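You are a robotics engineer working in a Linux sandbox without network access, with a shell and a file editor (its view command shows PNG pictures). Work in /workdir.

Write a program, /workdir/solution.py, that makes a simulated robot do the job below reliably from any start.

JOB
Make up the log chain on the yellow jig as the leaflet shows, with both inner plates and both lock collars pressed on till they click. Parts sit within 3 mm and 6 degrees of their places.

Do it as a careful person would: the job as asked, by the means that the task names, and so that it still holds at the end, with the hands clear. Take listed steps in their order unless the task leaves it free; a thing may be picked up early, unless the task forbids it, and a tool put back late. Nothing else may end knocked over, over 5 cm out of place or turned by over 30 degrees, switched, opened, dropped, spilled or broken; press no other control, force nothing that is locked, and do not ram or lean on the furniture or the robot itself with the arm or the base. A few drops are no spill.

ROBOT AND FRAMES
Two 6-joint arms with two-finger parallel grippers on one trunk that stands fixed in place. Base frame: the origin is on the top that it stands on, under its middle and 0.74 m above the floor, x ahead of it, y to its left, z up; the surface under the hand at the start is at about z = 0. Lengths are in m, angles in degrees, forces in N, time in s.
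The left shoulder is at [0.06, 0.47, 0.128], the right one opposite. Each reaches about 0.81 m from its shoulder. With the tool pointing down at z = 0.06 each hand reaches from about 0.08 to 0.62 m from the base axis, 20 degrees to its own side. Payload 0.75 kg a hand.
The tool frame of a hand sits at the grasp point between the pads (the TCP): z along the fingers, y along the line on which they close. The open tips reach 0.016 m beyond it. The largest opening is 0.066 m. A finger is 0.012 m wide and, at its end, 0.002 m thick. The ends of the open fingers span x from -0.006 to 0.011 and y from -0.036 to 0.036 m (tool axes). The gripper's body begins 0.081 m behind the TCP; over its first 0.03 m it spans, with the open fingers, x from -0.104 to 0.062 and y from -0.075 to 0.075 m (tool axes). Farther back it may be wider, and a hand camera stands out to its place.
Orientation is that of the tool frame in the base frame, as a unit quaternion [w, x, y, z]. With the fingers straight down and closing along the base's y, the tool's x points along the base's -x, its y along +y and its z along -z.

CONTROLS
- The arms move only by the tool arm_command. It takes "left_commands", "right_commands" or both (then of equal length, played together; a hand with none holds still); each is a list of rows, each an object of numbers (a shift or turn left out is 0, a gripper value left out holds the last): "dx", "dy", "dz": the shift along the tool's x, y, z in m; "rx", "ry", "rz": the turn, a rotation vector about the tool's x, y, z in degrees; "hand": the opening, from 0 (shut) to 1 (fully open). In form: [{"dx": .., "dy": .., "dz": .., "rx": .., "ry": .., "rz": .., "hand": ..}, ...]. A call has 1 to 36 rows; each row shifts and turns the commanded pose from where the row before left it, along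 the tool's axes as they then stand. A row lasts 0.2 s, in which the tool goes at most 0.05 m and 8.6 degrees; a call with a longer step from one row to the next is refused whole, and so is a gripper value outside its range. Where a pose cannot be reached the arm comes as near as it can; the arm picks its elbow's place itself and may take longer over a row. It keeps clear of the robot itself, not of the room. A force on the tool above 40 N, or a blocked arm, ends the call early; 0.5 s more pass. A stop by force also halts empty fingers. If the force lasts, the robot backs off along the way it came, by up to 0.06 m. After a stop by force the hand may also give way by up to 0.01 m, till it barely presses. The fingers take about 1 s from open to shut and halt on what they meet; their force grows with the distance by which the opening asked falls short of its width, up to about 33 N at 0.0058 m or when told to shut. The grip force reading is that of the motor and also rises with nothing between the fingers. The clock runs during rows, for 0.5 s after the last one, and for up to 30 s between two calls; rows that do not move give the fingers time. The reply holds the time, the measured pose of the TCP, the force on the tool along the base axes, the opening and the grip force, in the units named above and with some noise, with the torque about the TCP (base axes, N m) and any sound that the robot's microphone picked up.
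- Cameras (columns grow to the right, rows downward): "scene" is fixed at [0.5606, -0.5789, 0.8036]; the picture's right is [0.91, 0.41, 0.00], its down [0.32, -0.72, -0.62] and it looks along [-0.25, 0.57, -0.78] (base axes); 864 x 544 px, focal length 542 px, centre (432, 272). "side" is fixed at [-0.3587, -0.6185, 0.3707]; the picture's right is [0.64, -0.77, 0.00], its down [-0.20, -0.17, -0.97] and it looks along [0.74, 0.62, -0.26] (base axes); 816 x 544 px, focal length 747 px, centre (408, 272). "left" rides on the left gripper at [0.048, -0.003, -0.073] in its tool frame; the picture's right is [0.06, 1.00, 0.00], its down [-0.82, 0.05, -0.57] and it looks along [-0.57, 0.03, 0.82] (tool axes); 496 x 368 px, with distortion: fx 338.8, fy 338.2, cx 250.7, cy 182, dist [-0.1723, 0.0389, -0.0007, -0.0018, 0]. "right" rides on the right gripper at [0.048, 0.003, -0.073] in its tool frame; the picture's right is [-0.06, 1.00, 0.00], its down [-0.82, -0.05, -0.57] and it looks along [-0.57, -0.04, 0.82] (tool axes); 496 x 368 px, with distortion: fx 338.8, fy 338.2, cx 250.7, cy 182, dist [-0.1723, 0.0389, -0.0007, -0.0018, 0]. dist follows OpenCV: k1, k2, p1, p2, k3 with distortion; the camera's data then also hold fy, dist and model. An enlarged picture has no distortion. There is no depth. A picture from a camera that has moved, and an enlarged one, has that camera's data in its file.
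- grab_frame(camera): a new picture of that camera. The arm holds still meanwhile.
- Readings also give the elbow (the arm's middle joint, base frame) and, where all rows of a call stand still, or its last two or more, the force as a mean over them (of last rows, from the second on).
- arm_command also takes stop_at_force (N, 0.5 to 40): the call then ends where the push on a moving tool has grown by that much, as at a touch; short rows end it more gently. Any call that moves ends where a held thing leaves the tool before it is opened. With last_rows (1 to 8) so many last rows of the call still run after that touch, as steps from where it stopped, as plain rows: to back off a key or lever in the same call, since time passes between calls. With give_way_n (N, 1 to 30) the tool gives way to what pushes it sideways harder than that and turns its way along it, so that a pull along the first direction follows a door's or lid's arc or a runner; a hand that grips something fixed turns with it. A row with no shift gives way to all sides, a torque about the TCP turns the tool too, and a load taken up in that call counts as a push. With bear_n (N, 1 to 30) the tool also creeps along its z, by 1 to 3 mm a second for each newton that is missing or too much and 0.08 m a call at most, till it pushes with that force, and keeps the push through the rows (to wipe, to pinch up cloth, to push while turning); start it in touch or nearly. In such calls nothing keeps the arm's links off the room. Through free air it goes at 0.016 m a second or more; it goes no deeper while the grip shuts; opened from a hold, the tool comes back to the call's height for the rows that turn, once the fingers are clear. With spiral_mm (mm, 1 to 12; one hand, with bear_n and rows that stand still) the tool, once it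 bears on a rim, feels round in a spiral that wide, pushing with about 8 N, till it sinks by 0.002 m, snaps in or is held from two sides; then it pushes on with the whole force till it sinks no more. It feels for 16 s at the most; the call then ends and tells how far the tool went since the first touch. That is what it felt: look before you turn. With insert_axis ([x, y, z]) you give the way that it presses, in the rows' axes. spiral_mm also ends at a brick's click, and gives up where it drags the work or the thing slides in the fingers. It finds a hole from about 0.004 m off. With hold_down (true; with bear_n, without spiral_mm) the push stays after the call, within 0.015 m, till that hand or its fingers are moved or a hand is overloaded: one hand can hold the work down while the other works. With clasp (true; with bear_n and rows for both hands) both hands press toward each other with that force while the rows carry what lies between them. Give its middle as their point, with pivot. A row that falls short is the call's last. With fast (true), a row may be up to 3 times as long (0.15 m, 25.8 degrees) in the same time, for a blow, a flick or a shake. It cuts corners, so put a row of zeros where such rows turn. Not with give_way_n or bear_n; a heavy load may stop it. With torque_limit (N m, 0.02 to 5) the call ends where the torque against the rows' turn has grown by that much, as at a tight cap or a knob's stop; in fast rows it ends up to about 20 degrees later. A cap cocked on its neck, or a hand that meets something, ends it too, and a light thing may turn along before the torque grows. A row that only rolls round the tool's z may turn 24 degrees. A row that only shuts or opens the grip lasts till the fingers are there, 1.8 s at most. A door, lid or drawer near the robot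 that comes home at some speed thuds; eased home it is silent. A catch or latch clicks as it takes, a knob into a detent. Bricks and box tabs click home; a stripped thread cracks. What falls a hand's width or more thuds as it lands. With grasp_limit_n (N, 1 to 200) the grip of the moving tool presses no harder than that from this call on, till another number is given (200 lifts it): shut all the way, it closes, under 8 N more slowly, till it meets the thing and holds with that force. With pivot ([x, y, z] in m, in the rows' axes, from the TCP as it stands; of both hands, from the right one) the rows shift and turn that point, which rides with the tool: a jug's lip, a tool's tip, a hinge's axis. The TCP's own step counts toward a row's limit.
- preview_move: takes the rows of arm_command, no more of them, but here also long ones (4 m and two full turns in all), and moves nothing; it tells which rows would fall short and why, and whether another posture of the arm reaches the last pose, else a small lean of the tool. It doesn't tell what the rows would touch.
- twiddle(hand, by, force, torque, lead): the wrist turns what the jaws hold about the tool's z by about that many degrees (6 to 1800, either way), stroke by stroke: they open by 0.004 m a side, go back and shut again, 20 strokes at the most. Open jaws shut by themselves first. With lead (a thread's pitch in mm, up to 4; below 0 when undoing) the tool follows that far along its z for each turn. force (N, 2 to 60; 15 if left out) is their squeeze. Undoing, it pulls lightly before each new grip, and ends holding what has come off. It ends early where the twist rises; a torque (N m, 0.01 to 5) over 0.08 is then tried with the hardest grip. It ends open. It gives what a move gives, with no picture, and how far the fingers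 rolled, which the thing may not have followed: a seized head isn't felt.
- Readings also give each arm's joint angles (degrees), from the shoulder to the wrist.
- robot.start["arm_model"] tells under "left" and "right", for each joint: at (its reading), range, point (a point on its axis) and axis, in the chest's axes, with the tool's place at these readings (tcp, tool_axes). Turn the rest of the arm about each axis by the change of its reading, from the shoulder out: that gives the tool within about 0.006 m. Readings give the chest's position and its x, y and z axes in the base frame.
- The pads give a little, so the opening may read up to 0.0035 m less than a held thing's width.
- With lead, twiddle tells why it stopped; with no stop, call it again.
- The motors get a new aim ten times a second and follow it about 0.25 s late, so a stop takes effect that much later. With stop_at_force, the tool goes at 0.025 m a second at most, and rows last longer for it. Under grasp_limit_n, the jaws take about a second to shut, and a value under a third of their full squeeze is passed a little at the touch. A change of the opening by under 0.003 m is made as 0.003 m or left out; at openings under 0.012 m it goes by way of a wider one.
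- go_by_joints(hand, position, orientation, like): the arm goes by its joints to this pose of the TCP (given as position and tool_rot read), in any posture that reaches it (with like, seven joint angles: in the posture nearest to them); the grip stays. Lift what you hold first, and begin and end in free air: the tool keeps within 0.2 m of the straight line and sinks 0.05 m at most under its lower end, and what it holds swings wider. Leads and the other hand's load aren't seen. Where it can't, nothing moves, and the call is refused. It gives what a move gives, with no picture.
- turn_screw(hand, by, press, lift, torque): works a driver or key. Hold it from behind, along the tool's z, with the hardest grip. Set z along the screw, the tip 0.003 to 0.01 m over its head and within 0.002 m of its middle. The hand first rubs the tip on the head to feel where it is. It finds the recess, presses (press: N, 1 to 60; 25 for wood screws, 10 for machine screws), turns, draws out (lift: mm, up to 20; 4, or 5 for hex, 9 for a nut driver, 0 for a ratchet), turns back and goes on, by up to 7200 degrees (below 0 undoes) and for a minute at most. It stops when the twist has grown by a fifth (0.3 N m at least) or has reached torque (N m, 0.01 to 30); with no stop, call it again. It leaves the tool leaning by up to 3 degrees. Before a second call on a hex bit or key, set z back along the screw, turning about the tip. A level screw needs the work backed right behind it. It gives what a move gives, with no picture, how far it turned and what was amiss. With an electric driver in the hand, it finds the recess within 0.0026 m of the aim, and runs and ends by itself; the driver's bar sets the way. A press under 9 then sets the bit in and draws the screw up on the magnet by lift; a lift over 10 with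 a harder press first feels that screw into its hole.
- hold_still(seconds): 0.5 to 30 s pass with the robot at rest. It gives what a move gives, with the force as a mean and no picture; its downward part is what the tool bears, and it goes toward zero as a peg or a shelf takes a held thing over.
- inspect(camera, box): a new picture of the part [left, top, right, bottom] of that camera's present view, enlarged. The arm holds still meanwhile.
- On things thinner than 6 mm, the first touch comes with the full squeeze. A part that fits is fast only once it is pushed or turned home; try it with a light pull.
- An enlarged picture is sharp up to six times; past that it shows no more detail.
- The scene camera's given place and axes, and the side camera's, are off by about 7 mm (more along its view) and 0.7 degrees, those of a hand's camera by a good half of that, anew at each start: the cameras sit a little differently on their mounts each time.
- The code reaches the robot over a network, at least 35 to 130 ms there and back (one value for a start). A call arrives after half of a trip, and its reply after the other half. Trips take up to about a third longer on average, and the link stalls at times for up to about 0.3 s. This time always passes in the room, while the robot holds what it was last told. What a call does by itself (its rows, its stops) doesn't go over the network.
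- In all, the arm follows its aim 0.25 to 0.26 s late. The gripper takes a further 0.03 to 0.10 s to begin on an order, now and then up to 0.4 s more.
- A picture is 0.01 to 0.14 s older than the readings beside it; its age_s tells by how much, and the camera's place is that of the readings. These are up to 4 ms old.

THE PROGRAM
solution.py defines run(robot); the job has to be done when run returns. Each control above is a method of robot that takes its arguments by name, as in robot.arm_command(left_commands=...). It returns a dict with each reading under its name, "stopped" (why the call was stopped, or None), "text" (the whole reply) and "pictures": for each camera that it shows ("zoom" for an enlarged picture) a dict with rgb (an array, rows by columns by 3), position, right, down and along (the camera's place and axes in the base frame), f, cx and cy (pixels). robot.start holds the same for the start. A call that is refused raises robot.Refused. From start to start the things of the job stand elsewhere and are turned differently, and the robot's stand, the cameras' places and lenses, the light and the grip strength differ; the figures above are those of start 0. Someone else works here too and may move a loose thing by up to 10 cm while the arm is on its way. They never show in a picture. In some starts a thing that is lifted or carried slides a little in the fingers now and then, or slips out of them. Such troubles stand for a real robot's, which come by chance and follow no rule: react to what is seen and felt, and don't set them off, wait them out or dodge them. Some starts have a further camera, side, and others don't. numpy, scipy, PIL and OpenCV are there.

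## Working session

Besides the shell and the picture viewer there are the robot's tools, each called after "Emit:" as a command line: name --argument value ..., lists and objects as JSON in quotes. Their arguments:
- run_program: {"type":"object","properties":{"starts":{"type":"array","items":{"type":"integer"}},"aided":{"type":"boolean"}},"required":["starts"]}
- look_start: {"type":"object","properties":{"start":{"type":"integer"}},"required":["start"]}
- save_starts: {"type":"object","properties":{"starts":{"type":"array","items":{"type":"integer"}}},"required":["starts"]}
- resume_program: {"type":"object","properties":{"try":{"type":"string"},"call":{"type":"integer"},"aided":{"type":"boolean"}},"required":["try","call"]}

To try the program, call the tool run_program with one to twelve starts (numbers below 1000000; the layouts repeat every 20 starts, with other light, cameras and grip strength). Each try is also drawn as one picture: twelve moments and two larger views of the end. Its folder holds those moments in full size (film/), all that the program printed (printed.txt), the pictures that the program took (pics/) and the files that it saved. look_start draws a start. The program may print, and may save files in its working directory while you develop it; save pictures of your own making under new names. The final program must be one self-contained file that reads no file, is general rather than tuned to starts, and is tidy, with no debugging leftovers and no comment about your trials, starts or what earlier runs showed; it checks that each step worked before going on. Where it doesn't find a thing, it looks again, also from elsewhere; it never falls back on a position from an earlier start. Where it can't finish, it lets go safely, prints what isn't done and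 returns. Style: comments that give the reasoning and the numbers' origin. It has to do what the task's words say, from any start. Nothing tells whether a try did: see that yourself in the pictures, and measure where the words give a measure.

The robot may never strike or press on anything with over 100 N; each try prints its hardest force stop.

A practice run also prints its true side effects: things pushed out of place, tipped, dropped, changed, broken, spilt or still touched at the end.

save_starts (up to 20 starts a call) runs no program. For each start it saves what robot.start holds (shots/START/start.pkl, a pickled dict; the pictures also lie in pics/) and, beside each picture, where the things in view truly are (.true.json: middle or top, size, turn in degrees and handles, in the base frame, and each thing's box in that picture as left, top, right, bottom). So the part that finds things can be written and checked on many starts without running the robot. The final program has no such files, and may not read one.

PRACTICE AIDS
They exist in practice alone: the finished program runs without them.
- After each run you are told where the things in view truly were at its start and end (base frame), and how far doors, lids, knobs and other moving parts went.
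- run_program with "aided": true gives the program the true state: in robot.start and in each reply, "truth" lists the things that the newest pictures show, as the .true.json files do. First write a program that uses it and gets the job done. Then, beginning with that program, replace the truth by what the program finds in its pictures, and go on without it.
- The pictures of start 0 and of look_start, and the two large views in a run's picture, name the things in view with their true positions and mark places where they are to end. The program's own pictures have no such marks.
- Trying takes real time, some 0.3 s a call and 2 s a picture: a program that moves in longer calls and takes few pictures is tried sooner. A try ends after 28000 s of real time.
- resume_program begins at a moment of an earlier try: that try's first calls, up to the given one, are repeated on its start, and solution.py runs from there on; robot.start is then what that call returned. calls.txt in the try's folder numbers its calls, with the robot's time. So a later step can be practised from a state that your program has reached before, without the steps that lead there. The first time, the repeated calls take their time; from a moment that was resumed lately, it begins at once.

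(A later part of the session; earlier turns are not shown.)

Emit:
run_program --starts '[0,1,2,6]' --aided true

```text
start 0: the program crashed; ended at 852 s after 554 calls; force stops 5, the hardest at 42 N; side effects: lc collar1 is still touched; picture: runs/017_start0/film.png
truly, at the start (base frame, m): pin link middle [0.292, 0.239, 0.029], turned 111.0 degrees; bush link middle [0.221, 0.018, 0.017], turned -17.0 degrees; chain roller middle [0.255, 0.151, 0.013], turned -65.0 degrees; chain roller middle [0.249, -0.104, 0.013], turned 117.0 degrees; brass shim middle [0.425, 0.15, 0.001], turned 105.0 degrees; bush link middle [0.456, 0.321, 0.017], turned -108.0 degrees; chain roller middle [0.461, -0.157, 0.013], turned 146.0 degrees; chain roller middle [0.171, -0.07, 0.013], turned 158.0 degrees; brass shim middle [0.276, -0.181, 0.001], turned -152.0 degrees; spur plate middle [0.428, -0.261, 0.014], turned -91.0 degrees; inner plate middle [0.195, -0.229, 0.002], turned -62.0 degrees; lock collar middle [0.439, -0.061, 0.006], turned -81.0 degrees; inner plate middle [0.355, -0.26, 0.014], turned -90.0 degrees; lock collar middle [0.461, -0.352, 0.006], turned 8.0 degrees; sanding arbor middle [0.305, -0.43, 0.061], turned -90.0 degrees; leaflet middle [0.618, -0.025, 0.133], turned -94.0 degrees
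truly, at the end (base frame, m): pin link middle [0.354, -0.026, 0.041], turned 90.0 degrees; bush link middle [0.355, 0.041, 0.033], turned -91.0 degrees; chain roller middle [0.355, 0.074, 0.033], turned -64.0 degrees; chain roller middle [0.355, -0.125, 0.033], turned 104.0 degrees; brass shim middle [0.354, 0.007, 0.052], turned 74.0 degrees; bush link middle [0.355, -0.091, 0.033], turned -89.0 degrees; chain roller middle [0.354, -0.058, 0.033], turned 150.0 degrees; chain roller middle [0.354, 0.007, 0.033], turned 126.0 degrees; brass shim middle [0.354, -0.059, 0.052], turned -150.0 degrees; spur plate middle [0.366, -0.026, 0.055], turned -90.0 degrees; inner plate middle [0.355, -0.091, 0.049], turned -89.0 degrees; lock collar middle [0.439, -0.061, 0.006], turned -81.0 degrees; inner plate middle [0.355, 0.041, 0.049], turned 89.0 degrees; lock collar middle [0.354, -0.059, 0.064], turned 53.0 degrees; leaflet middle [0.618, -0.025, 0.133], turned -94.0 degrees; sanding arbor middle [0.305, -0.43, 0.061], turned -90.0 degrees
d pose is now the measured one
lock collar: stopped in row 1 (right hand): the force on the tool passed its limit at 40 N (the readings are from after the stop); the commanded pose is now the measured one
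lock collar: stopped in row 1 (right hand): the force on the tool passed its limit at 41 N (the readings are from after the stop); the commanded pose is now the measured one
lock collar: stopped in row 1 (right hand): the force on the tool passed its limit at 40 N (the readings are from after the stop); the commanded pose is now the measured one
real 2148 cpu 85
Traceback (most recent call last):
  File "solution.py", line 2004, in run
    try: main(L)
         ~~~~^^^
  File "solution.py", line 2014, in main
    for slots in leaflet_steps(B): J.fill([s for s in slots if not any(p.kind is s.kind and apart(p.pose[:3,3],s.seat()[:3,3])<10 for p in B.chain)])
                                   ~~~~~~^^^^^^^^^^^^^^^^^^^^^^^^^^^^^^^^^^^^^^^^^^^^^^^^^^^^^^^^^^^^^^^^^^^^^^^^^^^^^^^^^^^^^^^^^^^^^^^^^^^^^^^^^^^^
  File "solution.py", line 1688, in fill
    self.advance(slots)
    ~~~~~~~~~~~~^^^^^^^
  File "solution.py", line 1955, in g
    def g(*a,**k): hook(*a,**k);return f(*a,**k)
                                       ~^^^^^^^^
  File "solution.py", line 1704, in advance
    self.put(arm, placing.slot, placing.spin)
    ~~~~~~~~^^^^^^^^^^^^^^^^^^^^^^^^^^^^^^^^^
  File "solution.py", line 1832, in put
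    self.insert(arm, slot, spin)
    ~~~~~~~~~~~^^^^^^^^^^^^^^^^^
  File "solution.py", line 1865, in insert
    self.press(arm, slot, lifted(aimed, start), aimed)
    ~~~~~~~~~~^^^^^^^^^^^^^^^^^^^^^^^^^^^^^^^^^^^^^^^^
  File "solution.py", line 2021, in press
    arm.send([arm.aims([goal])[0]+arm.pushing(point,F)]);L.say('   push',F,'at',arm.tool()[:3,3]-goal[:3,3],turn_of(arm.tool()@inverse(goal))/DEG,'F',arm.force,'lag',(arm.aim-arm.q)/DEG)
    ~~~~~~~~^^^^^^^^^^^^^^^^^^^^^^^^^^^^^^^^^^^^^^^^^^^^
  File "solution.py", line 938, in send
    self.command(rows[i:i + 36])
    ~~~~~~~~~~~~^^^^^^^^^^^^^^^^
  File "solution.py", line 922, in command
    raise Setback(trouble)
<run_path>.Setback: stopped in row 1 (right hand): the force on the tool passed its limit at 40 N (the readings are from after the stop); the commanded pose is now the measured one

start 1: the program crashed; ended at 742 s after 422 calls; force stops 0; side effects: none; picture: runs/017_start1/film.png
truly, at the start (base frame, m): pin link middle [0.17, 0.367, 0.029], turned -85.0 degrees; bush link middle [0.116, 0.106, 0.017], turned -83.0 degrees; chain roller middle [0.528, 0.332, 0.013], turned -26.0 degrees; chain roller middle [0.321, 0.28, 0.013], turned -140.0 degrees; brass shim middle [0.469, 0.213, 0.001], turned 115.0 degrees; bush link middle [0.412, 0.292, 0.017], turned 164.0 degrees; chain roller middle [0.173, 0.045, 0.013], turned -57.0 degrees; chain roller middle [0.184, 0.198, 0.013], turned 22.0 degrees; brass shim middle [0.246, -0.01, 0.001], turned -63.0 degrees; spur plate middle [0.459, -0.156, 0.014], turned -95.0 degrees; inner plate middle [0.227, -0.151, 0.002], turned -91.0 degrees; lock collar middle [0.455, 0.008, 0.006], turned 120.0 degrees; inner plate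 middle [0.353, -0.155, 0.014], turned -88.0 degrees; lock collar middle [0.436, -0.072, 0.006], turned 16.0 degrees; sanding arbor middle [0.305, -0.33, 0.061], turned -90.0 degrees; leaflet middle [0.643, 0.067, 0.133], turned -90.0 degrees
truly, at the end (base frame, m): pin link middle [0.355, 0.075, 0.041], turned -91.0 degrees; bush link middle [0.354, 0.009, 0.033], turned 91.0 degrees; chain roller middle [0.354, 0.042, 0.033], turned -64.0 degrees; chain roller middle [0.354, 0.108, 0.033], turned -154.0 degrees; brass shim middle [0.469, 0.213, 0.001], turned 115.0 degrees; bush link middle [0.355, 0.141, 0.033], turned 90.0 degrees; chain roller middle [0.355, -0.024, 0.033], turned -116.0 degrees; chain roller middle [0.354, 0.174, 0.033], turned 38.0 degrees; brass shim middle [0.246, -0.01, 0.001], turned -63.0 degrees; spur plate middle [0.459, -0.156, 0.014], turned -95.0 degrees; inner plate middle [0.354, 0.009, 0.049], turned -89.0 degrees; lock collar middle [0.455, 0.008, 0.006], turned 120.0 degrees; inner plate middle [0.354, 0.141, 0.05], turned -90.0 degrees; lock collar middle [0.436, -0.072, 0.006], turned 16.0 degrees; brass washer middle [0.435, -0.425, 0.014], turned 90.0 degrees; wide washer middle [0.435, -0.35, 0.014], turned 90.0 degrees
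pin link: it isn't between the fingers
inner plate: stopped in row 5 (right hand): the held thing left the tool; the commanded pose is now the measured one
inner plate: it isn't where it was
inner plate: stopped in row 6 (left hand): the held thing left the tool; the commanded pose is now the measured one
inner plate: it hasn't gone home
inner plate: it isn't where it was
inner plate: it isn't where it was
real 1442 cpu 148
Traceback (most recent call last):
  File "solution.py", line 2004, in run
    try: main(L)
         ~~~~^^^
  File "solution.py", line 2014, in main
    for slots in leaflet_steps(B): J.fill([s for s in slots if not any(p.kind is s.kind and apart(p.pose[:3,3],s.seat()[:3,3])<10 for p in B.chain)])
                                   ~~~~~~^^^^^^^^^^^^^^^^^^^^^^^^^^^^^^^^^^^^^^^^^^^^^^^^^^^^^^^^^^^^^^^^^^^^^^^^^^^^^^^^^^^^^^^^^^^^^^^^^^^^^^^^^^^^
  File "solution.py", line 1688, in fill
    self.advance(slots)
    ~~~~~~~~~~~~^^^^^^^
  File "solution.py", line 1955, in g
    def g(*a,**k): hook(*a,**k);return f(*a,**k)
                                       ~^^^^^^^^
  File "solution.py", line 1699, in advance
    arm = next((arm for arm in self.bench.arms if arm.held), None) or self.fetch(slots)
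                                                                      ~~~~~~~~~~^^^^^^^
  File "solution.py", line 1731, in fetch
    bench.look_closely(arm, part, arm.joints(grip.tool))
    ~~~~~~~~~~~~~~~~~~^^^^^^^^^^^^^^^^^^^^^^^^^^^^^^^^^^
  File "solution.py", line 1458, in look_closely
    raise Setback("it isn't where it was")
<run_path>.Setback: it isn't where it was

start 2: the program crashed; ended at 930 s after 559 calls; force stops 5, the hardest at 41 N; side effects: lc collar1 is still touched; picture: runs/017_start2/film.png
truly, at the start (base frame, m): pin link middle [0.322, 0.211, 0.029], turned -139.0 degrees; bush link middle [0.44, 0.246, 0.017], turned -68.0 degrees; chain roller middle [0.425, 0.039, 0.013], turned -135.0 degrees; chain roller middle [0.25, 0.093, 0.013], turned 94.0 degrees; brass shim middle [0.184, -0.054, 0.001], turned 144.0 degrees; bush link middle [0.194, 0.267, 0.017], turned 63.0 degrees; chain roller middle [0.429, -0.167, 0.013], turned -98.0 degrees; chain roller middle [0.183, 0.073, 0.013], turned 6.0 degrees; brass shim middle [0.131, -0.014, 0.001], turned 23.0 degrees; spur plate middle [0.474, -0.257, 0.014], turned -76.0 degrees; inner plate middle [0.179, -0.258, 0.002], turned -71.0 degrees; lock collar middle [0.479, -0.058, 0.006], turned -63.0 degrees; inner plate middle [0.264, -0.265, 0.014], turned -88.0 degrees; lock collar middle [0.491, -0.142, 0.006], turned 61.0 degrees; leaflet middle [0.632, -0.004, 0.133], turned -89.0 degrees; sanding arbor middle [0.305, -0.43, 0.061], turned -90.0 degrees
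truly, at the end (base frame, m): pin link middle [0.354, -0.026, 0.041], turned 90.0 degrees; bush link middle [0.354, 0.041, 0.033], turned -91.0 degrees; chain roller middle [0.354, 0.008, 0.033], turned -139.0 degrees; chain roller middle [0.355, -0.058, 0.033], turned -44.0 degrees; brass shim middle [0.354, -0.058, 0.052], turned 127.0 degrees; bush link middle [0.354, -0.091, 0.033], turned 91.0 degrees; chain roller middle [0.355, -0.124, 0.033], turned -83.0 degrees; chain roller middle [0.355, 0.074, 0.033], turned 38.0 degrees; brass shim middle [0.354, 0.008, 0.052], turned -103.0 degrees; spur plate middle [0.366, -0.026, 0.055], turned -89.0 degrees; inner plate middle [0.354, 0.041, 0.049], turned 89.0 degrees; lock collar middle [0.479, -0.058, 0.006], turned -63.0 degrees; inner plate middle [0.354, -0.091, 0.049], turned -89.0 degrees; lock collar middle [0.354, -0.059, 0.064], turned 105.0 degrees; leaflet middle [0.632, -0.004, 0.133], turned -89.0 degrees; sanding arbor middle [0.305, -0.43, 0.061], turned -90.0 degrees
d pose is now the measured one
lock collar: stopped in row 1 (right hand): the force on the tool passed its limit at 41 N (the readings are from after the stop); the commanded pose is now the measured one
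lock collar: stopped in row 1 (right hand): the force on the tool passed its limit at 40 N (the readings are from after the stop); the commanded pose is now the measured one
lock collar: stopped in row 1 (right hand): the force on the tool passed its limit at 40 N (the readings are from after the stop); the commanded pose is now the measured one
real 2376 cpu 90
Traceback (most recent call last):
  File "solution.py", line 2004, in run
    try: main(L)
         ~~~~^^^
  File "solution.py", line 2014, in main
    for slots in leaflet_steps(B): J.fill([s for s in slots if not any(p.kind is s.kind and apart(p.pose[:3,3],s.seat()[:3,3])<10 for p in B.chain)])
                                   ~~~~~~^^^^^^^^^^^^^^^^^^^^^^^^^^^^^^^^^^^^^^^^^^^^^^^^^^^^^^^^^^^^^^^^^^^^^^^^^^^^^^^^^^^^^^^^^^^^^^^^^^^^^^^^^^^^
  File "solution.py", line 1688, in fill
    self.advance(slots)
    ~~~~~~~~~~~~^^^^^^^
  File "solution.py", line 1955, in g
    def g(*a,**k): hook(*a,**k);return f(*a,**k)
                                       ~^^^^^^^^
  File "solution.py", line 1704, in advance
    self.put(arm, placing.slot, placing.spin)
    ~~~~~~~~^^^^^^^^^^^^^^^^^^^^^^^^^^^^^^^^^
  File "solution.py", line 1832, in put
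    self.insert(arm, slot, spin)
    ~~~~~~~~~~~^^^^^^^^^^^^^^^^^
  File "solution.py", line 1865, in insert
    self.press(arm, slot, lifted(aimed, start), aimed)
    ~~~~~~~~~~^^^^^^^^^^^^^^^^^^^^^^^^^^^^^^^^^^^^^^^^
  File "solution.py", line 2021, in press
    arm.send([arm.aims([goal])[0]+arm.pushing(point,F)]);L.say('   push',F,'at',arm.tool()[:3,3]-goal[:3,3],turn_of(arm.tool()@inverse(goal))/DEG,'F',arm.force,'lag',(arm.aim-arm.q)/DEG)
    ~~~~~~~~^^^^^^^^^^^^^^^^^^^^^^^^^^^^^^^^^^^^^^^^^^^^
  File "solution.py", line 938, in send
    self.command(rows[i:i + 36])
    ~~~~~~~~~~~~^^^^^^^^^^^^^^^^
  File "solution.py", line 922, in command
    raise Setback(trouble)
<run_path>.Setback: stopped in row 1 (right hand): the force on the tool passed its limit at 40 N (the readings are from after the stop); the commanded pose is now the measured one

start 6: the program crashed; ended at 1016 s after 603 calls; force stops 4, the hardest at 44 N; side effects: lc collar1 is still touched; lc spur is still touched; picture: runs/017_start6/film.png
truly, at the start (base frame, m): pin link middle [0.104, 0.093, 0.029], turned -28.0 degrees; bush link middle [0.339, 0.241, 0.017], turned -53.0 degrees; chain roller middle [0.14, -0.079, 0.013], turned -173.0 degrees; chain roller middle [0.204, 0.104, 0.013], turned 71.0 degrees; brass shim middle [0.256, -0.056, 0.001], turned 138.0 degrees; bush link middle [0.112, 0.264, 0.017], turned 175.0 degrees; chain roller middle [0.201, -0.045, 0.013], turned 158.0 degrees; chain roller middle [0.101, -0.135, 0.013], turned -173.0 degrees; brass shim middle [0.138, 0.201, 0.001], turned -44.0 degrees; spur plate middle [0.388, -0.202, 0.014], turned -89.0 degrees; inner plate middle [0.217, -0.256, 0.012], turned -118.0 degrees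; lock collar middle [0.379, 0.159, 0.006], turned -137.0 degrees; inner plate middle [0.323, -0.209, 0.014], turned -92.0 degrees; lock collar middle [0.466, -0.281, 0.006], turned -86.0 degrees; sanding arbor middle [0.255, -0.38, 0.061], turned -90.0 degrees; wide washer middle [0.385, -0.4, 0.014], turned 90.0 degrees
truly, at the end (base frame, m): pin link middle [0.306, 0.025, 0.043], turned 93.0 degrees; bush link middle [0.305, 0.091, 0.036], turned -91.0 degrees; chain roller middle [0.305, -0.074, 0.034], turned -127.0 degrees; chain roller middle [0.304, 0.058, 0.036], turned 76.0 degrees; brass shim middle [0.308, -0.008, 0.054], turned 20.0 degrees; bush link middle [0.306, -0.041, 0.035], turned -91.0 degrees; chain roller middle [0.307, -0.008, 0.035], turned 178.0 degrees; chain roller middle [0.305, 0.125, 0.035], turned -144.0 degrees; brass shim middle [0.306, 0.058, 0.055], turned -52.0 degrees; spur plate middle [0.319, 0.025, 0.057], turned -88.0 degrees; inner plate middle [0.305, 0.091, 0.051], turned -91.0 degrees; lock collar middle [0.379, 0.159, 0.006], turned -137.0 degrees; inner plate middle [0.307, -0.041, 0.05], turned -91.0 degrees; lock collar middle [0.309, -0.008, 0.065], turned -18.0 degrees; leaflet middle [0.571, 0.031, 0.133], turned -96.0 degrees; sanding arbor middle [0.255, -0.38, 0.061], turned -90.0 degrees
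k collar: stopped in row 1 (right hand): the force on the tool passed its limit at 44 N (the readings are from after the stop); the commanded pose is now the measured one
lock collar: stopped in row 1 (right hand): the force on the tool passed its limit at 40 N (the readings are from after the stop); the commanded pose is now the measured one
lock collar: it stops 7 mm short
lock collar: stopped in row 1 (right hand): the force on the tool passed its limit at 41 N (the readings are from after the stop); the commanded pose is now the measured one
real 2593 cpu 100
Traceback (most recent call last):
  File "solution.py", line 2004, in run
    try: main(L)
         ~~~~^^^
  File "solution.py", line 2014, in main
    for slots in leaflet_steps(B): J.fill([s for s in slots if not any(p.kind is s.kind and apart(p.pose[:3,3],s.seat()[:3,3])<10 for p in B.chain)])
                                   ~~~~~~^^^^^^^^^^^^^^^^^^^^^^^^^^^^^^^^^^^^^^^^^^^^^^^^^^^^^^^^^^^^^^^^^^^^^^^^^^^^^^^^^^^^^^^^^^^^^^^^^^^^^^^^^^^^
  File "solution.py", line 1688, in fill
    self.advance(slots)
    ~~~~~~~~~~~~^^^^^^^
  File "solution.py", line 1955, in g
    def g(*a,**k): hook(*a,**k);return f(*a,**k)
                                       ~^^^^^^^^
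  File "solution.py", line 1704, in advance
    self.put(arm, placing.slot, placing.spin)
    ~~~~~~~~^^^^^^^^^^^^^^^^^^^^^^^^^^^^^^^^^
  File "solution.py", line 1832, in put
    self.insert(arm, slot, spin)
    ~~~~~~~~~~~^^^^^^^^^^^^^^^^^
  File "solution.py", line 1865, in insert
    self.press(arm, slot, lifted(aimed, start), aimed)
    ~~~~~~~~~~^^^^^^^^^^^^^^^^^^^^^^^^^^^^^^^^^^^^^^^^
  File "solution.py", line 2021, in press
    arm.send([arm.aims([goal])[0]+arm.pushing(point,F)]);L.say('   push',F,'at',arm.tool()[:3,3]-goal[:3,3],turn_of(arm.tool()@inverse(goal))/DEG,'F',arm.force,'lag',(arm.aim-arm.q)/DEG)
    ~~~~~~~~^^^^^^^^^^^^^^^^^^^^^^^^^^^^^^^^^^^^^^^^^^^^
  File "solution.py", line 938, in send
    self.command(rows[i:i + 36])
    ~~~~~~~~~~~~^^^^^^^^^^^^^^^^
  File "solution.py", line 922, in command
    raise Setback(trouble)
<run_path>.Setback: stopped in row 1 (right hand): the force on the tool passed its limit at 41 N (the readings are from after the stop); the commanded pose is now the measured one
```

```bash
cd /workdir; ls; ls src dev runs | head -100; wc -l src/*.py dev/*.py; cat mk.sh
```

```text
dev
mk.sh
pics
runs
shots
solution.py
src
start0
tmp
dev:
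boot.py
data.py
dims.py
ed.py
exp2.py
exp3.py
exp4.py
exp5.py
exp6.py
exp7.py
exp_head.py
harness.py
kin0.py
plot.py
tools.py

runs:
002_start8
003_start8
004_start8
005_start1
005_start7
005_start8
006_start7
007_start7
008_start7
009_start7
010_start8
011_start8
012_start8
013_start10
013_start11
013_start12
013_start14
013_start15
013_start17
013_start18
013_start19
013_start3
013_start4
013_start5
013_start7
014_start10
014_start17
014_start19
014_start3
015_start19
015_start8
016_start0
016_start1
016_start2
016_start6
017_start0
017_start1
017_start2
017_start6

src:
a_geom.py
b_vision.py
c_kin.py
d_parts.py
e_arm.py
f_find.py
g_bench.py
h_plan.py
i_job.py
    98 src/a_geom.py
   428 src/b_vision.py
    62 src/c_kin.py
   178 src/d_parts.py
   333 src/e_arm.py
   159 src/f_find.py
   225 src/g_bench.py
   185 src/h_plan.py
   257 src/i_job.py
     3 dev/boot.py
    46 dev/data.py
   105 dev/dims.py
     4 dev/ed.py
    47 dev/exp2.py
    19 dev/exp3.py
    47 dev/exp4.py
    24 dev/exp5.py
    76 dev/exp6.py
    20 dev/exp7.py
    96 dev/exp_head.py
    80 dev/harness.py
    35 dev/kin0.py
    22 dev/plot.py
    28 dev/tools.py
  2577 total
#!/bin/bash
cd /workdir; cat src/*.py dev/harness.py "$@" > solution.py; python3 -c "import solution"; rm -rf __pycache__
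```

```bash
cd /workdir; cat src/i_job.py
```

```text
PATIENCE = 12                            # setbacks in a row before the job is given up
OVER_PINS = JIG_TOP + PIN_TOP + 8


class Job:
    """Takes the parts one by one and fits them, looking before and after each move."""

    def __init__(self, bench):
        self.bench = bench
        self.last_seen = {}                  # by kind, where a part was that has gone missing

    def fill(self, slots):
        patience, shaken = PATIENCE, False
        while slots:
            count = len(slots)
            try:
                if shaken:
                    shaken = False
                    self.recover()
                self.advance(slots)
            except Setback as trouble:
                print(f"{slots[0].kind.name}: {trouble}")
                patience, shaken = patience - (5 if isinstance(trouble, Lost) else 1), True
                if patience <= 0:
                    raise
            if len(slots) < count:
                patience = PATIENCE

    def advance(self, slots):
        """Bring one part into its slot, or to where it can be taken better."""
        arm = next((arm for arm in self.bench.arms if arm.held), None) or self.fetch(slots)
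        if arm.held.kind is not slots[0].kind:
            return self.lay_down(arm, best_spot(self.bench, arm, [], self.bench.parts(slots[0].kind)))
        placing = best_placing(arm, arm.in_hand, arm.hold.width, slots, self.bench.room())
        if placing and placing.cost < RELAY + 1 + arm.held.relays:
            self.put(arm, placing.slot, placing.spin)
            slots.remove(placing.slot)
        else:
            self.lay_down(arm, best_spot(self.bench, arm, slots))

    def recover(self):
        """Note what has been dropped, and bring the hand up over the chain's pins."""
        for arm in self.bench.arms:
            if arm.has_dropped():
                self.last_seen[arm.held.kind], arm.held = arm.tool()[:3, 3], None
                arm.set_gap(arm.hold.width + RELEASE)
            if not arm.parked and lowest(arm.bodies()) < OVER_PINS:
                arm.rise(OVER_PINS - lowest(arm.bodies()))

    # ---- taking

    def fetch(self, slots):
        """Take up a part for one of the slots or, if they are hemmed in, one that is in the way."""
        bench, kind = self.bench, slots[0].kind
        while bench.missing(kind):
            bench.search(kind, self.last_seen.get(kind, bench.jig.pose[:3, 3]))
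        parts = [part for part in bench.parts(kind) if self.on_the_jig(part)] or bench.parts(kind)
        grip = best_grip(bench, bench.arms, parts, slots)
        if not grip:
            grip, slots = self.grip_on_blocker(parts, slots), []
        arm, part = grip.arm, grip.part
        self.last_seen[part.kind] = part.middle
        bench.look_closely(arm, part, arm.joints(grip.tool))
        grip = best_grip(bench, [arm], [part], slots)
        if not grip:
            raise Setback("no grip is free after all")
        self.pick(grip)
        return arm

    def on_the_jig(self, part):
        return part.middle[2] > JIG_TOP and self.bench.jig.distance([part.middle * (1, 1, 0)], 5) < 5

    def grip_on_blocker(self, parts, slots):
        """The best grip on a part without which one of these could be taken."""
        bench, grips = self.bench, []
        for other, part in itertools.product(bench.loose, parts):
            if other is not part and apart(other.middle, part.middle) < 150 and best_grip(bench, bench.arms, [part], slots, but=[other]):
                grips.append(best_grip(bench, bench.arms, [other], []))
        if any(grips):
            return min(filter(None, grips), key=lambda grip: grip.cost)
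        # Perhaps it, or something beside it, doesn't lie as it seemed to from afar.
        arm = min(bench.arms, key=lambda arm: strain(arm, parts[0].middle))
        bench.look_closely(arm, parts[0], arm.q)
        raise Setback("no grip is free")

    def clear_height(self, tool, gap, room):
        """From how high over a pose the hand has room for its run-up."""
        clearances = [room.clearance(hand_at(lifted(tool, height), gap), 11) for height in range(6, 90, 6)]
        return 12 + 6 * max((i for i, clearance in enumerate(clearances) if clearance < clearances[-1] - 1), default=0)

    def pick(self, grip):
        bench, (_, arm, part, hold, tool, gap) = self.bench, grip
        height = self.clear_height(tool, gap, bench.room())
        bench.go(arm, arm.reachable(lifted(tool, height + RUN_UP / 2)), gap)
        arm.settle(lifted(tool, height), [PINCH], 1.1, tries=3)
        # A last look, between the open fingers: the part may have been moved meanwhile.
        view, planned, scene = arm.look(part.placed(part.shape.corners)), part.pose, bench.standing() + bench.loose
        fit([view], scene, {part: sureness([2, 2, 0.5], [0.5, 0.5, 2])}, [part], (16, 8, 4))
        if view.support(part, scene)[0] < 0.3:
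            bench.loose.remove(part)
            raise Setback("it isn't between the fingers")
        tool = pose(part.placed(hold.top) - carry(planned, hold.top)) @ tool
        if arm.miss(lifted(tool, height), [PINCH]) > 1.5:
            arm.settle(lifted(tool, height), [PINCH], 1.1, tries=3)
        part.failed_grips.append(tool)
        # On a thin part the tips are sent 1 mm deeper, to be sure that they touch what it lies on.
        short = arm.lower(lifted(tool, height), lifted(tool, -(hold.height < 6)))
        if short > 3:
            raise Setback(f"the fingers landed on something, {short:.0f} mm too high")
        arm.set_gap(0)
        if not -4.5 < arm.gap - hold.width < 1.5:
            width = arm.gap
            arm.set_gap(gap)
            raise Setback(f"the fingers closed to {width:.0f} mm")
        in_hand = inverse(arm.tool()) @ part.pose
        arm.held, arm.hold, arm.in_hand = part, hold, pose(-Y * carry(in_hand, hold.top)[1]) @ in_hand
        bench.loose.remove(part)
        arm.rise(max(height + 6, OVER_PINS - lowest([part]) if self.on_the_jig(part) else 0))
        self.check_hand(arm, arm.look(carry(arm.tool() @ arm.in_hand, part.shape.corners)), fresh=True)
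        part.failed_grips.clear()

    def check_hand(self, arm, view, fresh=False):
        """Fit the held part, which may have slid or swung in the fingers. Over the chain other
        edges lie near its own, so after the first fit a new pose has to be clearly the better."""
        if arm.has_dropped():
            raise Setback("it slipped out of the fingers")
        tool, found = arm.tool(), arm.bodies()[-1]
        best = -1 if fresh else view.support(found, [])[0] + 0.04
        slides = [pose(shift) for shift in ((0, 0, 0), (2.5, 0, 0), (-2.5, 0, 0), (0, 0, 3), (5, 0, 0), (-5, 0, 0))]
        swings = [pose(PINCH, axis * angle * DEG) @ pose(-PINCH) for angle in (8, -8, 18, -18, 30, -30) for axis in (Y, X)]
        for change in slides + swings:
            held = Body(arm.held.shape, tool @ change @ arm.in_hand)
            fit([view], [held], {held: sureness(2, 3)}, reaches=(24, 12, 6, 4))
            support = view.support(held, [])[0]
            if support > best + 0.05:
                best, found = support, held
            if best > 0.55:
                break
        arm.in_hand = inverse(tool) @ found.pose
        view.blinds.append(found)
        return best

    # ---- putting

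    def check_chain(self, view):
        """Fit the camera to the jig and the parts on it. Returns the pose that takes
        the bench's coordinates to where the arm's readings have things here."""
        bench, read = self.bench, view.pose
        fit([view], [bench.jig, *bench.chain], {view: sureness(1.5, 0.25), **{part: level_sureness(0.5, 0.5) for part in bench.chain}},
            reaches=(16, 8, 4))
        return read @ inverse(view.pose)

    def sight(self, arm, slot, spin):
        """The tool's pose that seats the held part, from one picture of both."""
        seat = slot.seat()
        view = arm.look(np.vstack([carry(arm.tool() @ arm.in_hand, slot.kind.shape.corners),
                                   box_round(seat[:3, 3], slot.kind.radius + 22)]))
        self.check_hand(arm, view)
        return self.check_chain(view) @ slot.seat() @ spin @ inverse(arm.in_hand)

    def put(self, arm, slot, spin):
        part = arm.held
        try:
            self.insert(arm, slot, spin)
        except Setback:
            # What slips out of the fingers over its place may well have fallen into it.
            if not arm.has_dropped() or apart(arm.bodies()[-1].pose[:3, 3], slot.seat()[:3, 3]) > 15:
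                raise
            self.recover()
            self.verify(arm, part, slot, not slot.pressed)
        else:
            self.let_go(arm, slot.entry + 8)
            self.verify(arm, part, slot, True)

    def insert(self, arm, slot, spin):
        bench, part = self.bench, arm.held
        goal, seat = slot.seat() @ spin @ inverse(arm.in_hand), slot.seat()[2, 3]
        wait, shaft = slot.rims[0] + 3 - seat, slot.entry + 2 - slot.rims[0]
        holes = [(x, 0, 0) for x in (ENDS if part.kind.period else (0,))]
        bench.go(arm, arm.reachable(lifted(goal, wait + shaft + RUN_UP / 2)))
        arm.settle(lifted(goal, wait + shaft), carry(arm.in_hand, holes), 1, tries=1)
        goal = self.sight(arm, slot, spin)
        for attempt in range(6):
            aimed = goal
            arm.settle(lifted(aimed, wait), carry(arm.in_hand, holes), slot.play / 3, shaft=shaft)
            goal = self.sight(arm, slot, spin)
            if arm.miss(lifted(goal, wait), carry(arm.in_hand, holes)) < slot.play * (0.45 + 0.1 * attempt):
                break
        else:
            raise Setback("it can't be held over its place")
        aimed = lifted(aimed, goal[2, 3] - aimed[2, 3])
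        drop = max(0, slot.floor - fingertip_height(aimed, arm.hold.width))
        # It is tried 6 mm past each rim before it goes on, so a snag is met with a few newtons only.
        stops = [wait, *(rim - 6 - seat for rim in slot.rims if rim - 6 - seat > drop + 2), drop]
        for start, end in zip(stops, stops[1:]):
            if slot.pressed and end == drop:
                self.press(arm, slot, lifted(aimed, start), aimed)
            else:
                self.work_down(arm, lifted(aimed, start), lifted(aimed, end))

    def work_down(self, arm, start, goal):
        arm.lower(start, goal)
        for radius in (3, 4.5):
            if arm.short_of(goal) > 2.5:
                arm.wiggle(goal, radius)
        if arm.short_of(goal) > 2.5:
            raise Setback(f"it stops {arm.short_of(goal):.0f} mm short")

    def press(self, arm, slot, start, goal):
        raise NotImplementedError

    def let_go(self, arm, height):
        arm.set_gap(arm.hold.width + RELEASE)
        arm.held = None
        arm.rise(max(15, height - fingertip_height(arm.tool(), arm.gap)))

    def verify(self, arm, part, slot, may_be_home):
        """See that the part lies in its slot. If it doesn't, it is a loose part again."""
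        bench = self.bench
        self.last_seen[part.kind] = slot.seat()[:3, 3]
        part.pose = slot.seat()
        bench.loose.append(part)
        view = bench.close_view(arm, part.middle, part.kind.radius + 35, arm.q)
        view.blinds.append(part)
        self.check_chain(view)
        view.blinds.pop()
        best, found = 0.35, None
        for height in (0, 5, 10, 18, 26):
            part.pose = lifted(slot.seat(), height)
            fit([view], bench.standing(), {part: sureness([1, 1, 2], [3, 3, 2])}, [part], (12, 6, 4))
            if (rating := part.rating(view, bench.standing())) > best + 0.05:
                best, found = rating, part.pose
        self.verdict = best, six(inverse(slot.seat()) @ (part.pose if found is None else found))
        if found is None:
            bench.loose.remove(part)
            raise Setback("it isn't in its place")
        part.pose = found
        # One picture tells the height to about 2 mm; what has caught on a rim lies 4 mm high or more.
        off = np.abs(six(inverse(slot.seat()) @ found))
        if not may_be_home or np.any(off > (3, 3, 3, 5 * DEG, 5 * DEG, 6 * DEG if part.kind.period else math.inf)):
            raise Setback("it hasn't gone home")
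        part.pose = levelled(found, slot.seat()[2, 3], view.eye)
        bench.loose.remove(part)
        bench.chain.append(part)

    def lay_down(self, arm, tool):
        bench, part = self.bench, arm.held
        height = max(20, self.clear_height(tool, arm.gap + RELEASE, bench.room()))
        bench.go(arm, arm.reachable(lifted(tool, height + RUN_UP / 2)))
        arm.settle(lifted(tool, height), [PINCH], 1.5, tries=2)
        arm.lower(lifted(tool, height), lifted(tool, -0.5))
        part.pose = levelled(arm.tool() @ arm.in_hand, 0)
        part.relays += 1
        self.let_go(arm, height)
        bench.loose.append(part)
```

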